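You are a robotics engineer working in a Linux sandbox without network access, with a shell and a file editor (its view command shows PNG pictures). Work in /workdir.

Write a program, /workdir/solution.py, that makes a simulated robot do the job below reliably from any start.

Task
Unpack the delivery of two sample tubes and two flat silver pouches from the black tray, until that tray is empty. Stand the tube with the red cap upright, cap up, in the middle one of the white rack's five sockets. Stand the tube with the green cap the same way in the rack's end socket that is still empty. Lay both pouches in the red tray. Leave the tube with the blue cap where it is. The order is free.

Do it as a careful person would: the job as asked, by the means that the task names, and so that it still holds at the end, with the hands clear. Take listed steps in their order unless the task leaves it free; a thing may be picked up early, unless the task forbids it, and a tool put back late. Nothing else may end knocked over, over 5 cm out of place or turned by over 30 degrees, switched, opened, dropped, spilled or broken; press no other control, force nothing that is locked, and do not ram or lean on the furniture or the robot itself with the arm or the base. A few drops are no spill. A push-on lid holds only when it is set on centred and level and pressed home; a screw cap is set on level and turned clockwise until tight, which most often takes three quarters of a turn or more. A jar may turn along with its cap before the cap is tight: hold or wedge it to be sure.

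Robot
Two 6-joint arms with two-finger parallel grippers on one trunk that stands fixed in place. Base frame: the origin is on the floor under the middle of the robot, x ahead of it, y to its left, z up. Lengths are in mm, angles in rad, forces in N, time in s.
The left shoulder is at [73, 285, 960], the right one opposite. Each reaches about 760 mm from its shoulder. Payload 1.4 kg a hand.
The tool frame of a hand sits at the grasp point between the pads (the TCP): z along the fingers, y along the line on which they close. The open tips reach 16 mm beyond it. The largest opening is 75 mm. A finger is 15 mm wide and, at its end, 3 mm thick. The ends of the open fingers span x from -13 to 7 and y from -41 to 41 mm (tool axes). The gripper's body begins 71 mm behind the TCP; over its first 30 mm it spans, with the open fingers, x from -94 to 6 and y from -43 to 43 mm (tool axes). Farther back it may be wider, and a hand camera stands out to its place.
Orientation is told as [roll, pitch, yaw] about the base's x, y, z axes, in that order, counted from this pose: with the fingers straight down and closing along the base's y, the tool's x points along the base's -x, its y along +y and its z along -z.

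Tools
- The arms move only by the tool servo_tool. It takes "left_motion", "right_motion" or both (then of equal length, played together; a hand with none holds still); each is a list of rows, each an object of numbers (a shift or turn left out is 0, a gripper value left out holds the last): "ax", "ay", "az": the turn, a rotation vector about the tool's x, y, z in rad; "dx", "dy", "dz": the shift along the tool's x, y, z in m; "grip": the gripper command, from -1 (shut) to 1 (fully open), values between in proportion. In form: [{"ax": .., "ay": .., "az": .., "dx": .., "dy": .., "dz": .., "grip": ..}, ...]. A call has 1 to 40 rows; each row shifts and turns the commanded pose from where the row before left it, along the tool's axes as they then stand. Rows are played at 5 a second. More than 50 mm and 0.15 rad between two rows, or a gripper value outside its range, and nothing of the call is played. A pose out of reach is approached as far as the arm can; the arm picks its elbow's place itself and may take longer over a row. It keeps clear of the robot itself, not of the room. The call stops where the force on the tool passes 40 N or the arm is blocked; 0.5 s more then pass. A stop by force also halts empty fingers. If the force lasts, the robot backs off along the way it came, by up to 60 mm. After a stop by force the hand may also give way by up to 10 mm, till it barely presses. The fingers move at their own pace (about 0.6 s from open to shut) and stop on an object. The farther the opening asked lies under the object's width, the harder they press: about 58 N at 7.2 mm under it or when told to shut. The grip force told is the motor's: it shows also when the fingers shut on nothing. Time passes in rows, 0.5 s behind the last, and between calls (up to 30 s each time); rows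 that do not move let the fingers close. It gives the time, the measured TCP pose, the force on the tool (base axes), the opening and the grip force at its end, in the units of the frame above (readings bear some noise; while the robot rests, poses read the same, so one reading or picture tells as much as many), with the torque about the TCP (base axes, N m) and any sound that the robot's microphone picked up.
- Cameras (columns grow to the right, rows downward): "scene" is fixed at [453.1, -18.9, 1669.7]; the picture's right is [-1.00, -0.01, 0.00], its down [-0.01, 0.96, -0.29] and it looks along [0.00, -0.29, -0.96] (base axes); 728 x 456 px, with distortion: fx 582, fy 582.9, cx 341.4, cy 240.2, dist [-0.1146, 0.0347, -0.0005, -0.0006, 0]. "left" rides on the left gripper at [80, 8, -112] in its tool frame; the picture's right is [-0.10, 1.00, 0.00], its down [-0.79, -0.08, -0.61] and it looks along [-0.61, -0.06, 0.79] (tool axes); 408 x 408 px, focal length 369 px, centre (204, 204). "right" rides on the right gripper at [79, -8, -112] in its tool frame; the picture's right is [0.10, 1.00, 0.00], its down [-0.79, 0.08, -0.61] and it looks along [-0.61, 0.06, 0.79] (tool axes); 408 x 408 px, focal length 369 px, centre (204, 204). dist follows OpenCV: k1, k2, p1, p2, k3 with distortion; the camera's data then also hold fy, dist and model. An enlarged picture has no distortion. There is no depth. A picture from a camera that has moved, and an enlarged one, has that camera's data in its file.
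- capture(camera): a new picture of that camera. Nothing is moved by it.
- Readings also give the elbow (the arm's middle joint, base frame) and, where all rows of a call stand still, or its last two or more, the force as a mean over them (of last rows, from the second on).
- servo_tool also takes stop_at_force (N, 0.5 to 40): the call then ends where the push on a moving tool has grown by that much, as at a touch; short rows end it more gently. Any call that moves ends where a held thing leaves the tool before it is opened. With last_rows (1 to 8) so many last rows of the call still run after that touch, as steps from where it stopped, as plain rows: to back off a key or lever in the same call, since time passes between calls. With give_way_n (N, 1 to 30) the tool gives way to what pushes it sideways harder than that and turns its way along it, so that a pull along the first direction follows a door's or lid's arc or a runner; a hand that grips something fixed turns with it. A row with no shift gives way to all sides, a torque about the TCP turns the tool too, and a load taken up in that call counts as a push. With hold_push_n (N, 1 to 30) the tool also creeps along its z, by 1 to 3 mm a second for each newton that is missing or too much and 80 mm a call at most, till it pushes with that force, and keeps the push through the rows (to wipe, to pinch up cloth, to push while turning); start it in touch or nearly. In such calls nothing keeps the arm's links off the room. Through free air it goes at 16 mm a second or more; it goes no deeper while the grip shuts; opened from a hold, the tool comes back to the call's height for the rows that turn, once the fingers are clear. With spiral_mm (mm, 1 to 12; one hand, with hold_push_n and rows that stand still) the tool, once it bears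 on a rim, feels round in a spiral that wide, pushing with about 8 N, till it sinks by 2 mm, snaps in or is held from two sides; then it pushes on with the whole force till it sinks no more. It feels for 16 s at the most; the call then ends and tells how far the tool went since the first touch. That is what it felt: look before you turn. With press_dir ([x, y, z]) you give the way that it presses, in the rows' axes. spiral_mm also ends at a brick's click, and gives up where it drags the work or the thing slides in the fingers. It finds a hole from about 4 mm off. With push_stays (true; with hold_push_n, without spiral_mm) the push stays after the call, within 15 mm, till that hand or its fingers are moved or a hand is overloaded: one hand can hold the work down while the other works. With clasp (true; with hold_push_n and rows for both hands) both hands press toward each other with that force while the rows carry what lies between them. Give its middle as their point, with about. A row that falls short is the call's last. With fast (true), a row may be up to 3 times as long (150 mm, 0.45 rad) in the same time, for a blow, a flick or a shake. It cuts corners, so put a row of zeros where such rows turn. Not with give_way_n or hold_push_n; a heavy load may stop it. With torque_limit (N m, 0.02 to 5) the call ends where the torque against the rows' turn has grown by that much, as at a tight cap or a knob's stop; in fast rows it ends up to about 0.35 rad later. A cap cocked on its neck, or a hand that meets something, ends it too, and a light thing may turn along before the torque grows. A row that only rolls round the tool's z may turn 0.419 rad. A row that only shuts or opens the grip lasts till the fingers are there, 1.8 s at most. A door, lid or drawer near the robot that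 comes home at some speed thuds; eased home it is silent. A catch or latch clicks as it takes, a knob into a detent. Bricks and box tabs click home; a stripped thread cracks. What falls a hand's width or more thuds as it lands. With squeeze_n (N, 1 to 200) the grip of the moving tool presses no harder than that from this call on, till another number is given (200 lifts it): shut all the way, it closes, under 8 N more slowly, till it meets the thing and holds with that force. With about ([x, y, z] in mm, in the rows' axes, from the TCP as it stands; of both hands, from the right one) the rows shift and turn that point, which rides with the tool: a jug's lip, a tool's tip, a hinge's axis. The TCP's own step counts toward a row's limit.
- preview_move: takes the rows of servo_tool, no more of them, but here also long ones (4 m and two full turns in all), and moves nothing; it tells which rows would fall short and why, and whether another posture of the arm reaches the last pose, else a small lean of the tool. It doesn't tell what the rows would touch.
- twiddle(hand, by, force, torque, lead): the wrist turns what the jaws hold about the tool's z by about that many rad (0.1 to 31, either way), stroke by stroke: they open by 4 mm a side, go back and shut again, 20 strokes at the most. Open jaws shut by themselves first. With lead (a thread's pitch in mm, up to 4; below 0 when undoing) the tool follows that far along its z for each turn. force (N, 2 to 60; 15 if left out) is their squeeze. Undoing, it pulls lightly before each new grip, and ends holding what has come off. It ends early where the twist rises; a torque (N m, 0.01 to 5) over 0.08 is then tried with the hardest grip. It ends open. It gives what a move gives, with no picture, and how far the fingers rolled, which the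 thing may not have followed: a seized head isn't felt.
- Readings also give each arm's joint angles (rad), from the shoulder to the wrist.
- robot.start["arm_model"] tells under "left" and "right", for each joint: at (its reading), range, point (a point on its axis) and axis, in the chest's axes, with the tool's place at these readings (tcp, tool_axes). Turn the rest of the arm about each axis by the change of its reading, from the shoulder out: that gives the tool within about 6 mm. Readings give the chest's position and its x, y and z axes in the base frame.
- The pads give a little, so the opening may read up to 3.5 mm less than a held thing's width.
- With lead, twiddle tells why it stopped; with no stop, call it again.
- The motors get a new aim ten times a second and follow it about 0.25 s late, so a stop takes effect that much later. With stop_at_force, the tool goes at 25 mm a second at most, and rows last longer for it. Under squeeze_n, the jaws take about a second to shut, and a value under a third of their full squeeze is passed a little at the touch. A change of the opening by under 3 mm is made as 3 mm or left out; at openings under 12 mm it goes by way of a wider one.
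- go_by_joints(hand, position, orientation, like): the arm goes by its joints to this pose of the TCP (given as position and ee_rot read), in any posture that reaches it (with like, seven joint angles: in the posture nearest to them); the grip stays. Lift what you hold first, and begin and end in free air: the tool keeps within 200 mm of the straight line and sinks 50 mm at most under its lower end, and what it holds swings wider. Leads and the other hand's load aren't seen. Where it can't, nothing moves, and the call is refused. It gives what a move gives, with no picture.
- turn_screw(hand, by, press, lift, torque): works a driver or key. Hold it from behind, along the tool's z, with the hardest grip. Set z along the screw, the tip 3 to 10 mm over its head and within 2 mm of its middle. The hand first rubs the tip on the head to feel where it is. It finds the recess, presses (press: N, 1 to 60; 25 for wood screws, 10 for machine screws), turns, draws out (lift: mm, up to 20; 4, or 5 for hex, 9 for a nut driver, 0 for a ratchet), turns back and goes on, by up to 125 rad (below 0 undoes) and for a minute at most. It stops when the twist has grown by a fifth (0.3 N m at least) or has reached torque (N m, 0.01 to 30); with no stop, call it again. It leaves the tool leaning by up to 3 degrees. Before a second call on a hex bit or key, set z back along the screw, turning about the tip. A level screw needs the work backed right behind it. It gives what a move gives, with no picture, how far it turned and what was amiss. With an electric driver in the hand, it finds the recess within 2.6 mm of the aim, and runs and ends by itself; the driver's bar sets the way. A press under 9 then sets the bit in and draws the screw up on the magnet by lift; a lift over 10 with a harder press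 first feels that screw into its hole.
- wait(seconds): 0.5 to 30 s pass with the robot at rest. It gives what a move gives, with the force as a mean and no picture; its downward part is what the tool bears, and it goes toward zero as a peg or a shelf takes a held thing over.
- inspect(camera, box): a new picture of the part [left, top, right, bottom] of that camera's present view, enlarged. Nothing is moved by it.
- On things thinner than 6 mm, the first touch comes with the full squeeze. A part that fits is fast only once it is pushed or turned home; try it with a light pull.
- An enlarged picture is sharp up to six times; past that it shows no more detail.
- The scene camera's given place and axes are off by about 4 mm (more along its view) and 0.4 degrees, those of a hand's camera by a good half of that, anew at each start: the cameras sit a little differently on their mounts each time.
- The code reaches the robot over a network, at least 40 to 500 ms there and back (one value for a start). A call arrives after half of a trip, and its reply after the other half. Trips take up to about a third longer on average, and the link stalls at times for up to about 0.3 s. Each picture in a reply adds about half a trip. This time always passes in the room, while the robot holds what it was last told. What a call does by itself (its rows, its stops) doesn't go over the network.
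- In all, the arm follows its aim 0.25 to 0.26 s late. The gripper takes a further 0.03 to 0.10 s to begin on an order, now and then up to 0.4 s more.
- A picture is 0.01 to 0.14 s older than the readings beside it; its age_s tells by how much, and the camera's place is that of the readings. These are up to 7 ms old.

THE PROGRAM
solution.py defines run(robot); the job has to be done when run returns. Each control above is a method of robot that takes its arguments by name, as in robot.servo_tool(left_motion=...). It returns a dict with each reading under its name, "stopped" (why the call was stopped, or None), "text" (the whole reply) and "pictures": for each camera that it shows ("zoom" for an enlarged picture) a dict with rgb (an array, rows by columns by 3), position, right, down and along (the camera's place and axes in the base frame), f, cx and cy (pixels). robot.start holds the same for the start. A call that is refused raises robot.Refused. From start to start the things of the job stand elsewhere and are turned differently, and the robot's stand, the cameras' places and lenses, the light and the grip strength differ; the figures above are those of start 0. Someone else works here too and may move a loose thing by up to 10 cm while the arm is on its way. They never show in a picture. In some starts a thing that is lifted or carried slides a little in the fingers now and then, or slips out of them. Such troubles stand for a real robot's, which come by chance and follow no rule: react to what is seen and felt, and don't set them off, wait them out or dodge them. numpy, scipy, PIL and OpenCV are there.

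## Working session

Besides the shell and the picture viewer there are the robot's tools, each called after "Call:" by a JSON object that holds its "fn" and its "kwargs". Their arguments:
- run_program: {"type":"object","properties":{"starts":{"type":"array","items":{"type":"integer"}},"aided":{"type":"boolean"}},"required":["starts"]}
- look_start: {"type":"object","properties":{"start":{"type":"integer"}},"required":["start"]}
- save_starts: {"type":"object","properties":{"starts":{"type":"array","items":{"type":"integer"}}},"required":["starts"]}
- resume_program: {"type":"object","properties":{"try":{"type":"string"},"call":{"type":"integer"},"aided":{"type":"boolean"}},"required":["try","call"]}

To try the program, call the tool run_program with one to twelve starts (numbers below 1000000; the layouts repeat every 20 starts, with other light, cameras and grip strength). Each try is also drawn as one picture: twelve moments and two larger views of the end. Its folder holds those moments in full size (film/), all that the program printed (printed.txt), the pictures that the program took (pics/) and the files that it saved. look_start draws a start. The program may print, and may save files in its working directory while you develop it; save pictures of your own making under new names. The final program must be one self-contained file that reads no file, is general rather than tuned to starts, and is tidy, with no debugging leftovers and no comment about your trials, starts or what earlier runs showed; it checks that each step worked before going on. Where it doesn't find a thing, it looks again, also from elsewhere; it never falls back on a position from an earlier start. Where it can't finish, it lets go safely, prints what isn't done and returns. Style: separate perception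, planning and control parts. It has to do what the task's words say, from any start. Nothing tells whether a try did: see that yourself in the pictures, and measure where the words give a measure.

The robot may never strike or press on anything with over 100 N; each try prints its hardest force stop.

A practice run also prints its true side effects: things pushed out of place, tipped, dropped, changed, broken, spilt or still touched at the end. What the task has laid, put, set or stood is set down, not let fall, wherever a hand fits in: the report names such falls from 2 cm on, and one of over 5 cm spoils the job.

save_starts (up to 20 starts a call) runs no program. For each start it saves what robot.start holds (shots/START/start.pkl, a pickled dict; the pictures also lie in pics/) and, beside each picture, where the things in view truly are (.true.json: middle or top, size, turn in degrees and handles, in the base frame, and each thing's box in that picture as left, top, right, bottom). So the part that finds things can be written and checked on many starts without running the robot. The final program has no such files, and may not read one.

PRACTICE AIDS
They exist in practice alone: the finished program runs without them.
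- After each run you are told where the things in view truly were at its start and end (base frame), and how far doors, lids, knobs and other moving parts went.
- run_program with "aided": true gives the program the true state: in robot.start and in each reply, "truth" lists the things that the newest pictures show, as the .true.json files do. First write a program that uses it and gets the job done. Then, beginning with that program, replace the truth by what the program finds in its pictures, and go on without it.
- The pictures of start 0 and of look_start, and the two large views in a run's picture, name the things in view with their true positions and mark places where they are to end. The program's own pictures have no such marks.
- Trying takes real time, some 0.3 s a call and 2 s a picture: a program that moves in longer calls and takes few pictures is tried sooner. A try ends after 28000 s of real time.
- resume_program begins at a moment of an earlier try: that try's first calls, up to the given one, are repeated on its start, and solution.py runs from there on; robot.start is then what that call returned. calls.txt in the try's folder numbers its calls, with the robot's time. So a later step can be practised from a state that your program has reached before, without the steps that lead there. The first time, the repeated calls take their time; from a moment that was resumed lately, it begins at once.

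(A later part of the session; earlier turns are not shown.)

Call:
{"fn": "run_program", "kwargs": {"starts": [40,41,42,43,45,47,49,55]}}

```text
start 40: the program ran to its end; ended at 189 s after 98 calls; force stops 0; side effects: none; picture: runs/025_start40/film.png
truly, at the start (base frame, mm): suspension tube middle [600.0, -410.0, 786.0], turned 0.0 degrees; tube rack third socket top [540.0, -300.0, 745.0], turned 0.0 degrees; suspension tube middle [480.0, -410.0, 786.0], turned 0.0 degrees; tube rack fifth socket top [620.0, -300.0, 745.0], turned 0.0 degrees; sample pouch middle [475.0, -550.0, 750.0]; tested tray middle [508.0, -150.0, 755.0], turned 94.0 degrees; sample pouch middle [605.0, -550.0, 750.0]; particle sizer power switch middle [485.0, 60.0, 820.0], turned to 7.0 degrees (shut -7.0, open 7.0); suspension tube middle [460.0, -300.0, 787.0], turned 0.0 degrees; waste hose middle [405.0, 66.0, 641.0]; tube rack middle [540.0, -300.0, 760.0], turned 0.0 degrees; supply hose middle [382.0, 175.0, 609.0]; accessory tray middle [540.0, -500.0, 754.0], turned 0.0 degrees; particle sizer bath lid middle [521.0, 188.0, 1197.0], turned to -0.0 degrees (shut 0.0, open 95.0)
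truly, at the end (base frame, mm): suspension tube middle [540.0, -298.0, 787.0], turned 11.0 degrees; suspension tube middle [620.0, -300.0, 787.0], turned 15.0 degrees; sample pouch middle [471.0, -154.0, 762.0]; tested tray middle [508.0, -150.0, 755.0], turned 94.0 degrees; sample pouch middle [525.0, -153.0, 768.0]; particle sizer power switch middle [485.0, 60.0, 820.0], turned to 7.0 degrees (shut -7.0, open 7.0); suspension tube middle [460.0, -300.0, 787.0], turned 0.0 degrees; particle sizer bath lid middle [521.0, 188.0, 1197.0], turned to -0.0 degrees (shut 0.0, open 95.0); accessory tray middle [540.0, -500.0, 754.0], turned 0.0 degrees; waste hose middle [405.0, 66.0, 641.0]; tube rack middle [540.0, -300.0, 760.0], turned 0.0 degrees
truly, parts that move: particle sizer power switch turns from -7 (shut) to 7 (open) degrees: 7 at the start, 7 to 7 on the way, 7 at the end; particle sizer bath lid turns from 0 (shut) to 95 (open) degrees: -0 at the start, -0 to -0 on the way, -0 at the end; hot plate heat dial turns from 0 (shut) to 180 (open) degrees: 0 at the start, 0 to 0 on the way, 0 at the end
All is unpacked.

start 41: the program ran to its end; ended at 235 s after 98 calls; force stops 0; side effects: none; picture: runs/025_start41/film.png
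truly, at the start (base frame, mm): suspension tube middle [600.0, -360.0, 786.0], turned 0.0 degrees; tube rack third socket top [540.0, -250.0, 745.0], turned 0.0 degrees; suspension tube middle [480.0, -360.0, 786.0], turned 0.0 degrees; tube rack fifth socket top [620.0, -250.0, 745.0], turned 0.0 degrees; sample pouch middle [475.0, -500.0, 750.0]; tested tray middle [543.0, -127.0, 755.0], turned 5.0 degrees; sample pouch middle [605.0, -500.0, 750.0]; suspension tube middle [460.0, -250.0, 787.0], turned 0.0 degrees; accessory tray middle [540.0, -450.0, 754.0], turned 0.0 degrees; tube rack middle [540.0, -250.0, 760.0], turned 0.0 degrees; waste hose middle [405.0, 116.0, 641.0]; supply hose middle [382.0, 225.0, 609.0]; particle sizer bath lid middle [521.0, 238.0, 1197.0], turned to -0.0 degrees (shut 0.0, open 95.0)
truly, at the end (base frame, mm): suspension tube middle [541.0, -249.0, 787.0], turned 14.0 degrees; tube rack third socket top [540.0, -250.0, 745.0], turned 0.0 degrees; suspension tube middle [622.0, -249.0, 787.0], turned 15.0 degrees; tube rack fifth socket top [620.0, -250.0, 745.0], turned 0.0 degrees; sample pouch middle [546.0, -146.0, 759.0]; tested tray middle [543.0, -127.0, 755.0], turned 5.0 degrees; sample pouch middle [555.0, -108.0, 768.0]; suspension tube middle [460.0, -250.0, 787.0], turned 0.0 degrees; accessory tray middle [540.0, -450.0, 754.0], turned 0.0 degrees; waste hose middle [405.0, 116.0, 641.0]; particle sizer bath lid middle [521.0, 238.0, 1197.0], turned to -0.0 degrees (shut 0.0, open 95.0)
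truly, parts that move: particle sizer bath lid turns from 0 (shut) to 95 (open) degrees: -0 at the start, -0 to -0 on the way, -0 at the end; hot plate heat dial turns from 0 (shut) to 180 (open) degrees: -0 at the start, -0 to -0 on the way, -0 at the end
All is unpacked.

start 42: the program ran to its end; ended at 245 s after 121 calls; force stops 0; side effects: none; picture: runs/025_start42/film.png
truly, at the start (base frame, mm): suspension tube middle [550.0, -410.0, 786.0], turned 0.0 degrees; tube rack third socket top [490.0, -300.0, 745.0], turned 0.0 degrees; suspension tube middle [430.0, -410.0, 786.0], turned 0.0 degrees; tube rack fifth socket top [570.0, -300.0, 745.0], turned 0.0 degrees; sample pouch middle [425.0, -550.0, 750.0]; tested tray middle [520.0, -143.0, 755.0], turned -10.0 degrees; sample pouch middle [555.0, -550.0, 750.0]; suspension tube middle [410.0, -300.0, 787.0], turned 0.0 degrees; particle sizer power switch middle [435.0, 60.0, 820.0], turned to 7.0 degrees (shut -7.0, open 7.0); tube rack middle [490.0, -300.0, 760.0], turned 0.0 degrees; accessory tray middle [490.0, -500.0, 754.0], turned 0.0 degrees; waste hose middle [355.0, 66.0, 641.0]; supply hose middle [332.0, 175.0, 609.0]
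truly, at the end (base frame, mm): suspension tube middle [490.0, -300.0, 787.0], turned 13.0 degrees; tube rack third socket top [490.0, -300.0, 745.0], turned 0.0 degrees; suspension tube middle [572.0, -299.0, 787.0], turned 17.0 degrees; tube rack fifth socket top [570.0, -300.0, 745.0], turned 0.0 degrees; sample pouch middle [515.0, -180.0, 765.0]; tested tray middle [520.0, -143.0, 755.0], turned -10.0 degrees; sample pouch middle [495.0, -127.0, 772.0]; particle sizer power switch middle [435.0, 60.0, 820.0], turned to 7.0 degrees (shut -7.0, open 7.0); suspension tube middle [410.0, -300.0, 787.0], turned 0.0 degrees; accessory tray middle [498.0, -500.0, 754.0], turned 0.0 degrees; tube rack middle [490.0, -300.0, 760.0], turned 0.0 degrees; waste hose middle [355.0, 66.0, 641.0]; supply hose middle [332.0, 175.0, 609.0]
truly, parts that move: particle sizer power switch turns from -7 (shut) to 7 (open) degrees: 7 at the start, 7 to 7 on the way, 7 at the end
Looking again: the fingers have no hold of the pouch
Setback: the fingers have no hold of the pouch
All is unpacked.

start 43: the program ran to its end; ended at 234 s after 99 calls; force stops 0; side effects: none; picture: runs/025_start43/film.png
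truly, at the start (base frame, mm): suspension tube middle [600.0, -410.0, 786.0], turned 0.0 degrees; tube rack third socket top [540.0, -300.0, 745.0], turned 0.0 degrees; suspension tube middle [480.0, -410.0, 786.0], turned 0.0 degrees; tube rack fifth socket top [620.0, -300.0, 745.0], turned 0.0 degrees; sample pouch middle [475.0, -550.0, 750.0]; tested tray middle [484.0, -137.0, 755.0], turned 174.0 degrees; sample pouch middle [605.0, -550.0, 750.0]; particle sizer power switch middle [485.0, 60.0, 820.0], turned to 7.0 degrees (shut -7.0, open 7.0); suspension tube middle [460.0, -300.0, 787.0], turned 0.0 degrees; waste hose middle [405.0, 66.0, 641.0]; tube rack middle [540.0, -300.0, 760.0], turned 0.0 degrees; supply hose middle [382.0, 175.0, 609.0]; accessory tray middle [540.0, -500.0, 754.0], turned 0.0 degrees
truly, at the end (base frame, mm): suspension tube middle [542.0, -299.0, 787.0], turned 11.0 degrees; tube rack third socket top [540.0, -300.0, 745.0], turned 0.0 degrees; suspension tube middle [623.0, -300.0, 787.0], turned 15.0 degrees; tube rack fifth socket top [620.0, -300.0, 745.0], turned 0.0 degrees; sample pouch middle [487.0, -167.0, 760.0]; tested tray middle [484.0, -137.0, 755.0], turned 174.0 degrees; sample pouch middle [505.0, -122.0, 771.0]; particle sizer power switch middle [485.0, 60.0, 820.0], turned to 7.0 degrees (shut -7.0, open 7.0); suspension tube middle [460.0, -300.0, 787.0], turned 0.0 degrees; accessory tray middle [540.0, -500.0, 754.0], turned 0.0 degrees; waste hose middle [405.0, 66.0, 641.0]
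truly, parts that move: particle sizer power switch turns from -7 (shut) to 7 (open) degrees: 7 at the start, 7 to 7 on the way, 7 at the end; hot plate heat dial turns from 0 (shut) to 180 (open) degrees: 0 at the start, 0 to 0 on the way, 0 at the end
All is unpacked.

start 45: the program ran to its end; ended at 270 s after 121 calls; force stops 0; side effects: none; picture: runs/025_start45/film.png
truly, at the start (base frame, mm): suspension tube middle [550.0, -410.0, 786.0], turned 0.0 degrees; tube rack third socket top [490.0, -300.0, 745.0], turned 0.0 degrees; suspension tube middle [430.0, -410.0, 786.0], turned 0.0 degrees; tube rack fifth socket top [570.0, -300.0, 745.0], turned 0.0 degrees; sample pouch middle [425.0, -550.0, 750.0]; tested tray middle [487.0, -155.0, 755.0], turned -163.0 degrees; sample pouch middle [555.0, -550.0, 750.0]; particle sizer power switch middle [435.0, 60.0, 820.0], turned to 7.0 degrees (shut -7.0, open 7.0); waste hose middle [355.0, 66.0, 641.0]; suspension tube middle [410.0, -300.0, 787.0], turned 0.0 degrees; supply hose middle [332.0, 175.0, 609.0]; particle sizer bath lid middle [471.0, 188.0, 1197.0], turned to -0.0 degrees (shut 0.0, open 95.0); tube rack middle [490.0, -300.0, 760.0], turned 0.0 degrees; accessory tray middle [490.0, -500.0, 754.0], turned 0.0 degrees
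truly, at the end (base frame, mm): suspension tube middle [491.0, -299.0, 787.0], turned 13.0 degrees; tube rack third socket top [490.0, -300.0, 745.0], turned 0.0 degrees; suspension tube middle [570.0, -300.0, 787.0], turned 15.0 degrees; tube rack fifth socket top [570.0, -300.0, 745.0], turned 0.0 degrees; sample pouch middle [504.0, -185.0, 764.0]; tested tray middle [487.0, -155.0, 755.0], turned -163.0 degrees; sample pouch middle [512.0, -146.0, 778.0]; particle sizer power switch middle [435.0, 60.0, 820.0], turned to 7.0 degrees (shut -7.0, open 7.0); suspension tube middle [410.0, -300.0, 787.0], turned 0.0 degrees; particle sizer bath lid middle [471.0, 188.0, 1197.0], turned to -0.0 degrees (shut 0.0, open 95.0); accessory tray middle [490.0, -500.0, 754.0], turned 0.0 degrees; tube rack middle [490.0, -300.0, 760.0], turned 0.0 degrees; waste hose middle [355.0, 66.0, 641.0]; supply hose middle [332.0, 175.0, 609.0]
truly, parts that move: particle sizer power switch turns from -7 (shut) to 7 (open) degrees: 7 at the start, 7 to 7 on the way, 7 at the end; particle sizer bath lid turns from 0 (shut) to 95 (open) degrees: -0 at the start, -0 to -0 on the way, -0 at the end; hot plate heat dial turns from 0 (shut) to 180 (open) degrees: -0 at the start, -0 to -0 on the way, -0 at the end
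All is unpacked.

start 47: the program ran to its end; ended at 194 s after 97 calls; force stops 0; side effects: none; picture: runs/025_start47/film.png
truly, at the start (base frame, mm): suspension tube middle [550.0, -360.0, 786.0], turned 0.0 degrees; tube rack third socket top [490.0, -250.0, 745.0], turned 0.0 degrees; suspension tube middle [430.0, -360.0, 786.0], turned 0.0 degrees; tube rack fifth socket top [570.0, -250.0, 745.0], turned 0.0 degrees; sample pouch middle [425.0, -500.0, 750.0]; tested tray middle [502.0, -102.0, 755.0], turned -9.0 degrees; sample pouch middle [555.0, -500.0, 750.0]; particle sizer power switch middle [435.0, 110.0, 820.0], turned to 7.0 degrees (shut -7.0, open 7.0); suspension tube middle [410.0, -250.0, 787.0], turned 0.0 degrees; tube rack middle [490.0, -250.0, 760.0], turned 0.0 degrees; waste hose middle [355.0, 116.0, 641.0]; accessory tray middle [490.0, -450.0, 754.0], turned 0.0 degrees; supply hose middle [332.0, 225.0, 609.0]
truly, at the end (base frame, mm): suspension tube middle [491.0, -249.0, 787.0], turned 15.0 degrees; tube rack third socket top [490.0, -250.0, 745.0], turned 0.0 degrees; suspension tube middle [571.0, -249.0, 787.0], turned 17.0 degrees; tube rack fifth socket top [570.0, -250.0, 745.0], turned 0.0 degrees; sample pouch middle [498.0, -132.0, 758.0]; tested tray middle [502.0, -102.0, 755.0], turned -9.0 degrees; sample pouch middle [511.0, -84.0, 767.0]; particle sizer power switch middle [435.0, 110.0, 820.0], turned to 7.0 degrees (shut -7.0, open 7.0); suspension tube middle [410.0, -250.0, 787.0], turned 0.0 degrees; accessory tray middle [490.0, -450.0, 754.0], turned 0.0 degrees; waste hose middle [355.0, 116.0, 641.0]; tube rack middle [490.0, -250.0, 760.0], turned 0.0 degrees
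truly, parts that move: particle sizer power switch turns from -7 (shut) to 7 (open) degrees: 7 at the start, 7 to 7 on the way, 7 at the end
All is unpacked.

start 49: the program ran to its end; ended at 203 s after 97 calls; force stops 0; side effects: none; picture: runs/025_start49/film.png
truly, at the start (base frame, mm): suspension tube middle [600.0, -360.0, 786.0], turned 0.0 degrees; tube rack third socket top [540.0, -250.0, 745.0], turned 0.0 degrees; suspension tube middle [480.0, -360.0, 786.0], turned 0.0 degrees; tube rack fifth socket top [620.0, -250.0, 745.0], turned 0.0 degrees; sample pouch middle [475.0, -500.0, 750.0]; tested tray middle [476.0, -104.0, 755.0], turned 90.0 degrees; sample pouch middle [605.0, -500.0, 750.0]; particle sizer drain key middle [402.0, 155.0, 925.0], slid to -0.0 (shut 0.0, open 3.0); suspension tube middle [460.0, -250.0, 787.0], turned 0.0 degrees; particle sizer run key middle [402.0, 196.0, 925.0], slid to -0.0 (shut 0.0, open 3.0); particle sizer power switch middle [485.0, 110.0, 820.0], turned to 7.0 degrees (shut -7.0, open 7.0); particle sizer sonic key middle [402.0, 237.0, 925.0], slid to -0.0 (shut 0.0, open 3.0); tube rack middle [540.0, -250.0, 760.0], turned 0.0 degrees; accessory tray middle [540.0, -450.0, 754.0], turned 0.0 degrees; particle sizer blank key middle [402.0, 278.0, 925.0], slid to -0.0 (shut 0.0, open 3.0); waste hose middle [405.0, 116.0, 641.0]
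truly, at the end (base frame, mm): suspension tube middle [541.0, -249.0, 787.0], turned 13.0 degrees; tube rack third socket top [540.0, -250.0, 745.0], turned 0.0 degrees; suspension tube middle [619.0, -248.0, 787.0], turned 14.0 degrees; tube rack fifth socket top [620.0, -250.0, 745.0], turned 0.0 degrees; sample pouch middle [448.0, -112.0, 756.0]; tested tray middle [476.0, -104.0, 755.0], turned 90.0 degrees; sample pouch middle [485.0, -102.0, 771.0]; particle sizer drain key middle [402.0, 155.0, 925.0], slid to -0.0 (shut 0.0, open 3.0); particle sizer run key middle [402.0, 196.0, 925.0], slid to -0.0 (shut 0.0, open 3.0); particle sizer sonic key middle [402.0, 237.0, 925.0], slid to -0.0 (shut 0.0, open 3.0); particle sizer blank key middle [402.0, 278.0, 925.0], slid to -0.0 (shut 0.0, open 3.0); particle sizer feed key middle [402.0, 319.0, 925.0], slid to -0.0 (shut 0.0, open 3.0); particle sizer power switch middle [485.0, 110.0, 820.0], turned to 7.0 degrees (shut -7.0, open 7.0); suspension tube middle [460.0, -250.0, 787.0], turned 0.0 degrees; accessory tray middle [540.0, -450.0, 754.0], turned 0.0 degrees; particle sizer bath lid middle [521.0, 238.0, 1197.0], turned to -0.0 degrees (shut 0.0, open 95.0)
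truly, parts that move: particle sizer drain key slides from 0 (shut) to 3 (open) mm: -0 at the start, -0 to -0 on the way, -0 at the end; particle sizer run key slides from 0 (shut) to 3 (open) mm: -0 at the start, -0 to -0 on the way, -0 at the end; particle sizer power switch turns from -7 (shut) to 7 (open) degrees: 7 at the start, 7 to 7 on the way, 7 at the end; particle sizer sonic key slides from 0 (shut) to 3 (open) mm: -0 at the start, -0 to -0 on the way, -0 at the end; particle sizer blank key slides from 0 (shut) to 3 (open) mm: -0 at the start, -0 to -0 on the way, -0 at the end; particle sizer feed key slides from 0 (shut) to 3 (open) mm: -0 at the start, -0 to -0 on the way, -0 at the end; particle sizer bath lid turns from 0 (shut) to 95 (open) degrees: -0 at the start, -0 to -0 on the way, -0 at the end
All is unpacked.

start 55: the program ran to its end; ended at 233 s after 97 calls; force stops 0; side effects: none; picture: runs/025_start55/film.png
truly, at the start (base frame, mm): suspension tube middle [550.0, -360.0, 786.0], turned 0.0 degrees; tube rack third socket top [490.0, -250.0, 745.0], turned 0.0 degrees; suspension tube middle [430.0, -360.0, 786.0], turned 0.0 degrees; tube rack fifth socket top [570.0, -250.0, 745.0], turned 0.0 degrees; sample pouch middle [425.0, -500.0, 750.0]; tested tray middle [470.0, -100.0, 755.0], turned 89.0 degrees; sample pouch middle [555.0, -500.0, 750.0]; suspension tube middle [410.0, -250.0, 787.0], turned 0.0 degrees; accessory tray middle [490.0, -450.0, 754.0], turned 0.0 degrees; particle sizer power switch middle [435.0, 110.0, 820.0], turned to 7.0 degrees (shut -7.0, open 7.0); tube rack middle [490.0, -250.0, 760.0], turned 0.0 degrees; waste hose middle [355.0, 116.0, 641.0]; supply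 hose middle [332.0, 225.0, 609.0]; computer mouse middle [570.0, -730.0, 759.0], turned -70.0 degrees; particle sizer bath lid middle [471.0, 238.0, 1197.0], turned to -0.0 degrees (shut 0.0, open 95.0)
truly, at the end (base frame, mm): suspension tube middle [490.0, -250.0, 787.0], turned 18.0 degrees; tube rack third socket top [490.0, -250.0, 745.0], turned 0.0 degrees; suspension tube middle [572.0, -249.0, 787.0], turned 15.0 degrees; tube rack fifth socket top [570.0, -250.0, 745.0], turned 0.0 degrees; sample pouch middle [436.0, -99.0, 759.0]; tested tray middle [467.0, -100.0, 755.0], turned 89.0 degrees; sample pouch middle [482.0, -106.0, 763.0]; particle sizer power switch middle [435.0, 110.0, 820.0], turned to 7.0 degrees (shut -7.0, open 7.0); suspension tube middle [410.0, -250.0, 787.0], turned 0.0 degrees; accessory tray middle [490.0, -450.0, 754.0], turned 0.0 degrees; particle sizer bath lid middle [471.0, 238.0, 1197.0], turned to -0.0 degrees (shut 0.0, open 95.0); waste hose middle [355.0, 116.0, 641.0]; tube rack middle [490.0, -250.0, 760.0], turned 0.0 degrees; supply hose middle [332.0, 225.0, 609.0]
truly, parts that move: particle sizer power switch turns from -7 (shut) to 7 (open) degrees: 7 at the start, 7 to 7 on the way, 7 at the end; particle sizer bath lid turns from 0 (shut) to 95 (open) degrees: -0 at the start, -0 to -0 on the way, -0 at the end; hot plate heat dial turns from 0 (shut) to 180 (open) degrees: 0 at the start, 0 to 0 on the way, 0 at the end
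All is unpacked.
```

```bash
cd /workdir && ls runs | tail -20 && cat dev/sl.sh && dev/sl.sh 025_start42 025_start45
```

```text
023_start0
023_start1
023_start4
023_start5
023_start6
023_start9
024_start32
024_start33
024_start34
024_start36
024_start38
024_start39
025_start40
025_start41
025_start42
025_start43
025_start45
025_start47
025_start49
025_start55
#!/bin/bash
# short log
for r in "$@"; do echo == $r; python3 - $r <<'Q'
import sys,re
L=open(f'/workdir/runs/{sys.argv[1]}/log.txt').read().split('\n'); out=''; last=''
for l in L:
    b=l.split('] ',1)[-1].strip(); n=re.search(r'#(\d+)',l); n=n[1] if n else ''
    if b.startswith(('pinch','plan')): out+=f'\n#{n} '
    if b.startswith('mv'):
        m=re.search(r'off \[(.*?)\].*F \[(.*?)\] w (\S+) g (\S+)(.*)',b); last=f'w{float(m[3]):.0f} o{float(m[1].replace(","," ").split()[-1]):.0f}'
        if m[5].strip(): out+=' !'+m[5].strip()[:50]
    elif b.startswith(('closed','laid')): out+=f' |#{n} '+b+' '+last
    elif b.startswith('pressed'): out+=' p'+b.strip(']').replace(',',' ').split()[-1]
    elif b.startswith('TRUE') and 'pouch' in b: out+=' | '+re.sub(r'TRUE (\w+ )?(\w+) (\(.*?\)).*',r'T\3',b).replace('.00','')
    elif b.startswith('TRUE') and 'tube' not in b or b.startswith('TRUE tube'): out+=' | '+b[:60]
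    elif b.startswith('pouch'): out+=' | '+b.split('> ')[-1]
    elif b.startswith('cling'): out+=' '+b
    elif b.startswith(('pinch','lay')): out+=' | '+b.split()[0]+' '+b.split('tilt=')[-1]
    elif b.startswith('slid'): out+=' s'+b.split('x=')[1].replace(',',' ').strip('[]').split()[-1]
    elif b.startswith('swung'): out+=' SW'+b.split('r=')[1]
    elif b.startswith('in ['): out+=' |'+b
    elif b.startswith('tubes='): out+=f' |#{n} SURVEY '+re.sub(r' z\[.*?\]','',b.split('pouches=')[1])
    elif b.startswith(('TROUBLE','Traceback')): out+=f' |#{n} '+b
print(re.sub(' +',' ',out))
Q
done
== 025_start42
 |#3 SURVEY ((<[ 422.5 -544.8 740.6] yaw-90.0>, 1.04), (<[ 550. -544.8 740.6] yaw-84.0>, 1.02)) foil=(0.00) out=0.00
#5 s0.39 SW[-0.64, 0.46] s-0.14 s-0.1 |in [ 1.1 -0.1 -11.3] |#25 SURVEY ((<[ 422.5 -544.8 740.6] yaw-90.0>, 1.04), (<[ 550. -544.8 740.6] yaw-84.0>, 1.02)) foil=(0.00) out=0.00
#25 s0.34 SW[0.17, 0.29] s0.11 s-0.11 |in [ 0.4 -0.3 -13.4] |#45 SURVEY ((<[ 422.5 -544.8 740.6] yaw-90.0>, 1.04), (<[ 550. -544.8 740.6] yaw-84.0>, 1.02)) foil=(0.00) out=0.00
#45 | pinch 0.00 | seen=0.94 share=0.96 p1.5 p1.3 |#54 closed [2.1 0. 1.4] w21 o14 | lay 0.00 |#64 laid [ 0.3 -0. 13.5] w11 o9 |#71 SURVEY ((<[ 550. -544.8 740.6] yaw-84.0>, 1.02)) foil=(0.00, 0.51) out=0.01
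#71 | pinch 24.00 | seen=0.86 share=0.97 p2. p1.4 |#80 closed [10.4 -5.5 3.8] w28 o18 | lay 24.00 |#84 TROUBLE the fingers have no hold of the pouch |#85 TROUBLE the fingers have no hold of the pouch |#86 laid [ 1.7 -1. 45.6] w0 o6 |#95 SURVEY ((<[ 532.8 -566.5 740.6] yaw95.1>, 0.30)) foil=(0.00, 0.51) out=0.01
#95 | pinch 20.00 | seen=0.93 share=0.85 p0.7 p0.5 |#104 closed [ 0.3 -2.5 -0.1] w20 o15 | lay 20.00 |#114 laid [ 0.8 0.1 10.8] w11 o5 |#121 SURVEY () foil=(0.00, 0.51, 0.96) out=0.01
== 025_start45
 |#3 SURVEY ((<[ 429.8 -550. 750.2] yaw-90.0>, 1.03), (<[ 559.8 -552.5 750.2] yaw-84.0>, 1.01)) foil=(0.00) out=0.00
#5 s0.5 SW[0.57, 0.41] s-0.16 s-2.2 SW[-0.1 2.3] |in [ 0.8 -0.3 -11.1] |#25 SURVEY ((<[ 429.8 -550. 750.2] yaw-90.0>, 1.03), (<[ 559.8 -552.5 750.2] yaw-84.0>, 1.01)) foil=(0.00) out=0.00
#25 s0. SW[-0.48, 0.52] s0.11 s-0.08 |in [ -1.4 -0.1 -16.1] |#45 SURVEY ((<[ 429.8 -550. 750.2] yaw-90.0>, 1.03), (<[ 559.8 -552.5 750.2] yaw-84.0>, 1.01)) foil=(0.00) out=0.00
#45 | pinch 0.00 | seen=0.94 share=0.96 p-0.7 p-1.1 |#54 closed [ 4.9 -0.4 -0.6] w28 o13 | lay 0.00 |#64 laid [ 2.4 -0.3 19.2] w5 o16 |#71 SURVEY ((<[ 559.8 -552.5 750.2] yaw-84.0>, 1.01)) foil=(0.00, 0.71) out=0.06
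#71 | pinch 24.00 | seen=0.85 share=0.96 p1.5 p1.2 |#80 closed [ 5.3 -4.2 1.4] w19 o18 | lay 24.00 |#90 laid [-0.7 -1. 9.8] w11 o4 |#97 SURVEY () foil=(0.00, 0.71, 1.16) out=0.17
#97 | pinch 0.00 | seen=0.88 share=0.85 p6.4 p6.1 |#106 closed [2.9 0.1 0.8] w13 o16 | lay 0.00 |#114 laid [-0.6 -0.9 11.8] w3 o8 |#121 SURVEY () foil=(0.00, 0.25, 0.84) out=0.02
```

```bash
cd /workdir && cat dev/ends.py | head -50; cat dev/final.sh; cat dev/build.sh; wc -l src/*
```

```text
import sys,glob
exec(open('/workdir/dev/lib.py').read())
ims=[]
for run in sys.argv[1:]:
    f=sorted(glob.glob(f'/workdir/runs/{run}/pics/*_scene.png'))[-1]; v=View(load(f))
    c=pickle.load(open(f'/workdir/runs/{run}/calls.pkl','rb'))
    st=int(run.split('start')[1])%20; b=true_fix(st)['black tray'].p
    pl=Plan(v,750,((b[0]-190,b[1]-170),(b[0]+170,b[1]+500)),1.25)
    im=pl.redraw(np.asarray(load(f)['rgb'],np.float32))[::-1].copy().clip(0,255).astype('u1'); cv2.putText(im,run,(3,14),0,.5,(255,255,0)); ims.append(im)
save('/tmp/m.png',np.hstack(ims))
#!/bin/bash
# the final file: no logging
cd /workdir; python3 - <<'P'
import glob,re
s=''.join(open(f).read().rstrip('\n')+'\n\n\n' for f in sorted(glob.glob('src/*.py')))
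s='\n'.join(l for l in s.split('\n') if not re.match(r'\s*(def )?note\(',l))
s=re.sub(r'\n{4,}','\n\n\n',s).rstrip('\n')+'\n'
open('solution.py','w').write(s)
P
python3 -m py_compile solution.py; grep -c 'note(' solution.py; wc -l solution.py; date
#!/bin/bash
# build.sh [extra files]: development build with logging
cd /workdir; cat src/*.py "$@" dev/debug.py > solution.py; python3 -m py_compile solution.py; date
  106 src/0_head.py
  443 src/1_vision.py
  364 src/2_things.py
  207 src/2z_lookout.py
  393 src/3_plan.py
  112 src/4_control.py
  520 src/5_job.py
 2145 total
```

```bash
cd /workdir && python3 dev/ends.py 025_start42 025_start45 025_start40 025_start41 && echo ok; dev/sl.sh 025_start40 025_start41 025_start43 025_start47 025_start49 025_start55
```

```text
ok
== 025_start40
 |#3 SURVEY ((<[ 472.3 -550.2 744.4] yaw-90.0>, 1.05), (<[ 602.3 -550.2 744.4] yaw-84.0>, 1.03)) foil=(0.00) out=0.00
#5 s0.18 SW[-0.92, -0.64] s-0.27 s-0.03 |in [ -1.2 -0.8 -15.9] |#25 SURVEY ((<[ 472.3 -550.2 744.4] yaw-90.0>, 1.04), (<[ 602.3 -550.2 744.4] yaw-84.0>, 1.03)) foil=(0.00) out=0.00
#25 s0.56 SW[-0.89, -0.36] s-0.04 s0.11 SW[0.17, 0.17] |in [ 0.7 0.7 -13.4] |#45 SURVEY ((<[ 472.3 -550.2 744.4] yaw-90.0>, 1.04), (<[ 602.3 -550.2 744.4] yaw-84.0>, 1.02)) foil=(0.00) out=0.00
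#45 | pinch 2.00 | seen=0.97 share=0.95 p9. p8.7 |#54 closed [3.3 1.1 8.6] w28 o21 | lay 0.00 |#64 laid [ 3.3 1.4 18.9] w20 o14 |#71 SURVEY ((<[ 602.3 -550.2 744.4] yaw-84.0>, 1.03)) foil=(0.00, 0.53) out=0.00
#71 | pinch 40.00 | seen=0.83 share=0.95 p4.8 p3.4 p3.1 |#81 closed [ 7.3 -4.1 2.6] w22 o22 | lay 36.00 |#91 laid [ 1.2 0.4 12.1] w16 o9 |#98 SURVEY () foil=(0.00, 0.53, 1.00) out=0.00
== 025_start41
 |#3 SURVEY ((<[ 470. -485. 749.9] yaw-90.0>, 1.00), (<[ 600. -485. 749.9] yaw-84.0>, 0.99)) foil=(0.00) out=0.00
#5 s0.3 SW[-2. -0.5] s0.01 s0.01 |in [ 1.4 1.1 -11.7] |#25 SURVEY ((<[ 470. -485. 749.9] yaw-90.0>, 0.99), (<[ 600. -485. 749.9] yaw-84.0>, 0.98)) foil=(0.00) out=0.00
#25 s0.8 SW[-1.2 -0.5] s0.03 s-0.05 |in [ 1.1 0.3 -13.8] |#45 SURVEY ((<[ 470. -485. 749.9] yaw-90.0>, 0.98), (<[ 600. -485. 749.9] yaw-84.0>, 0.98)) foil=(0.00) out=0.00
#45 | pinch 0.00 | seen=0.94 share=0.98 p5.3 p5.1 |#55 closed [3. 0.1 4.8] w23 o18 | lay 12.00 |#65 laid [ 2.9 1.4 22.7] w5 o15 |#72 SURVEY ((<[ 600. -485. 749.9] yaw-84.0>, 1.01)) foil=(0.00, 0.48) out=0.00
#72 | pinch 36.00 | seen=0.87 share=0.95 p4.6 p4.3 |#81 closed [ 8.9 -2.8 3.8] w23 o17 | lay 36.00 |#91 laid [ 3.8 2.5 14.8] w4 o8 |#98 SURVEY () foil=(0.00, 0.48, 0.91) out=0.00
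== 025_start43
 |#3 SURVEY ((<[ 482.6 -552.6 749.1] yaw-90.0>, 1.06), (<[ 612.6 -552.6 749.1] yaw-84.0>, 1.04)) foil=(0.00) out=0.00
#5 s0.1 SW[-1.2 -0.3] s-3.2 s-0.04 |in [ -1.1 0.9 -15.2] |#25 SURVEY ((<[ 482.6 -552.6 749.1] yaw-90.0>, 1.05), (<[ 612.6 -552.6 749.1] yaw-84.0>, 1.04)) foil=(0.00) out=0.00
#25 s0.76 SW[-0.81, -0.0] s0.03 s-0.02 |in [ -0.3 0.1 -13.5] |#45 SURVEY ((<[ 482.6 -552.6 749.1] yaw-90.0>, 1.05), (<[ 612.6 -552.6 749.1] yaw-84.0>, 1.04)) foil=(0.00) out=0.00
#45 | pinch 2.00 | seen=0.97 share=0.96 p-2. p-2.6 p-2.8 |#55 closed [ 2.4 1.4 -2.5] w23 o15 | lay 4.00 |#65 laid [ 2. 1.5 19.9] w4 o15 |#72 SURVEY ((<[ 612.6 -552.6 749.1] yaw-84.0>, 1.05)) foil=(0.00, 0.62) out=0.00
#72 | pinch 36.00 | seen=0.88 share=0.95 p3.2 p0.8 p0. |#82 closed [ 9.8 -3.1 1.8] w28 o19 | lay 36.00 |#92 laid [ 6.6 3. 16.7] w7 o8 |#99 SURVEY () foil=(0.00, 0.62, 0.98) out=0.00
== 025_start47
 |#3 SURVEY ((<[ 430. -487.5 746.3] yaw-90.0>, 1.03), (<[ 557.5 -487.5 746.3] yaw-84.0>, 1.03)) foil=(0.00) out=0.00
#5 s0.4 SW[-1.8 -0.1] s-0.06 s-0.05 |in [ 1.4 0.2 -13.3] |#25 SURVEY ((<[ 430. -487.5 746.3] yaw-90.0>, 1.03), (<[ 557.5 -487.5 746.3] yaw-84.0>, 1.03)) foil=(0.00) out=0.00
#25 s0.4 SW[-1.9 0.2] s-0.0 s-0.11 |in [ 0.9 0.6 -12.9] |#45 SURVEY ((<[ 430. -487.5 746.3] yaw-90.0>, 1.03), (<[ 557.5 -487.5 746.3] yaw-84.0>, 1.03)) foil=(0.00) out=0.00
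#45 | pinch 0.00 | seen=0.95 share=0.97 p5.6 p5.4 |#54 closed [ 1.7 -0.4 5.1] w25 o16 | lay 4.00 |#64 laid [ 2.4 -0.1 22. ] w6 o16 |#71 SURVEY ((<[ 557.5 -487.5 746.3] yaw-84.0>, 1.05)) foil=(0.00, 0.61) out=0.00
#71 | pinch 26.00 | seen=0.85 share=0.96 p5.1 p4.8 |#80 closed [ 5.5 -5.5 4.8] w15 o17 | lay 28.00 |#90 laid [ 1. 0.3 11.4] w11 o4 |#97 SURVEY () foil=(0.00, 0.61, 0.96) out=0.00
== 025_start49
 |#3 SURVEY ((<[ 479.9 -492.5 746.7] yaw-90.0>, 1.05), (<[ 609.9 -492.5 746.7] yaw-84.0>, 1.05)) foil=(0.00) out=0.00
#5 s0.1 SW[0.41, 0.46] s0.2 SW[0.35, 0.34] s0.07 SW[0.6 1.3] |in [ -0.2 -0.5 -15.9] |#25 SURVEY ((<[ 479.9 -492.5 746.7] yaw-90.0>, 1.06), (<[ 609.9 -492.5 746.7] yaw-84.0>, 1.05)) foil=(0.00) out=0.00
#25 s0.6 SW[0.24, 0.13] s0.02 SW[-0.06, 0.18] s0.01 |in [ 0.3 -0.7 -14.1] |#45 SURVEY ((<[ 479.9 -492.5 746.7] yaw-90.0>, 1.06), (<[ 609.9 -492.5 746.7] yaw-84.0>, 1.05)) foil=(0.00) out=0.00
#45 | pinch 0.00 | seen=0.93 share=0.97 p4.1 p4. |#54 closed [3.9 0.8 4.2] w24 o17 | lay 0.00 |#64 laid [ 4.3 1.1 16.8] w6 o11 |#71 SURVEY ((<[ 609.9 -492.5 746.7] yaw-84.0>, 1.07)) foil=(0.00, 0.66) out=0.00
#71 | pinch 36.00 | seen=0.85 share=0.96 p2.9 p2. |#80 closed [ 9. -3.6 1.6] w23 o18 | lay 36.00 |#90 laid [ 3.4 1.5 24.1] w6 o18 |#97 SURVEY () foil=(0.00, 0.66, 0.94) out=0.00
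== 025_start55
 |#3 SURVEY ((<[ 424.9 -502.4 744. ] yaw-90.0>, 1.06), (<[ 554.9 -502.4 744. ] yaw-84.0>, 1.02)) foil=(0.00) out=0.00
#5 s-0.13 SW[-0.6, 0.49] s-0.16 s-0.09 |in [ 0. 0.6 -14.1] |#25 SURVEY ((<[ 424.9 -502.4 744. ] yaw-90.0>, 1.06), (<[ 554.9 -502.4 744. ] yaw-84.0>, 1.02)) foil=(0.00) out=0.00
#25 s0.6 SW[-2.1 0.1] s0.06 s-0.13 |in [ -1. 0.4 -13. ] |#45 SURVEY ((<[ 424.9 -502.4 744. ] yaw-90.0>, 1.06), (<[ 554.9 -502.4 744. ] yaw-84.0>, 1.02)) foil=(0.00) out=0.00
#45 | pinch 0.00 | seen=0.94 share=0.96 p5.6 p5.3 |#54 closed [ 6.3 -1.5 5.4] w22 o16 | lay 0.00 |#64 laid [ 2.3 1. 20.9] w10 o12 |#71 SURVEY ((<[ 554.9 -502.4 744. ] yaw-84.0>, 1.02)) foil=(0.00, 0.73) out=0.00
#71 | pinch 24.00 | seen=0.82 share=0.98 p5.4 p5.2 |#80 closed [ 4.5 -2.1 5.1] w25 o18 | lay 20.00 |#90 laid [ 2.3 1.2 17.7] w5 o14 |#97 SURVEY () foil=(0.00, 0.73, 1.14) out=0.00
```

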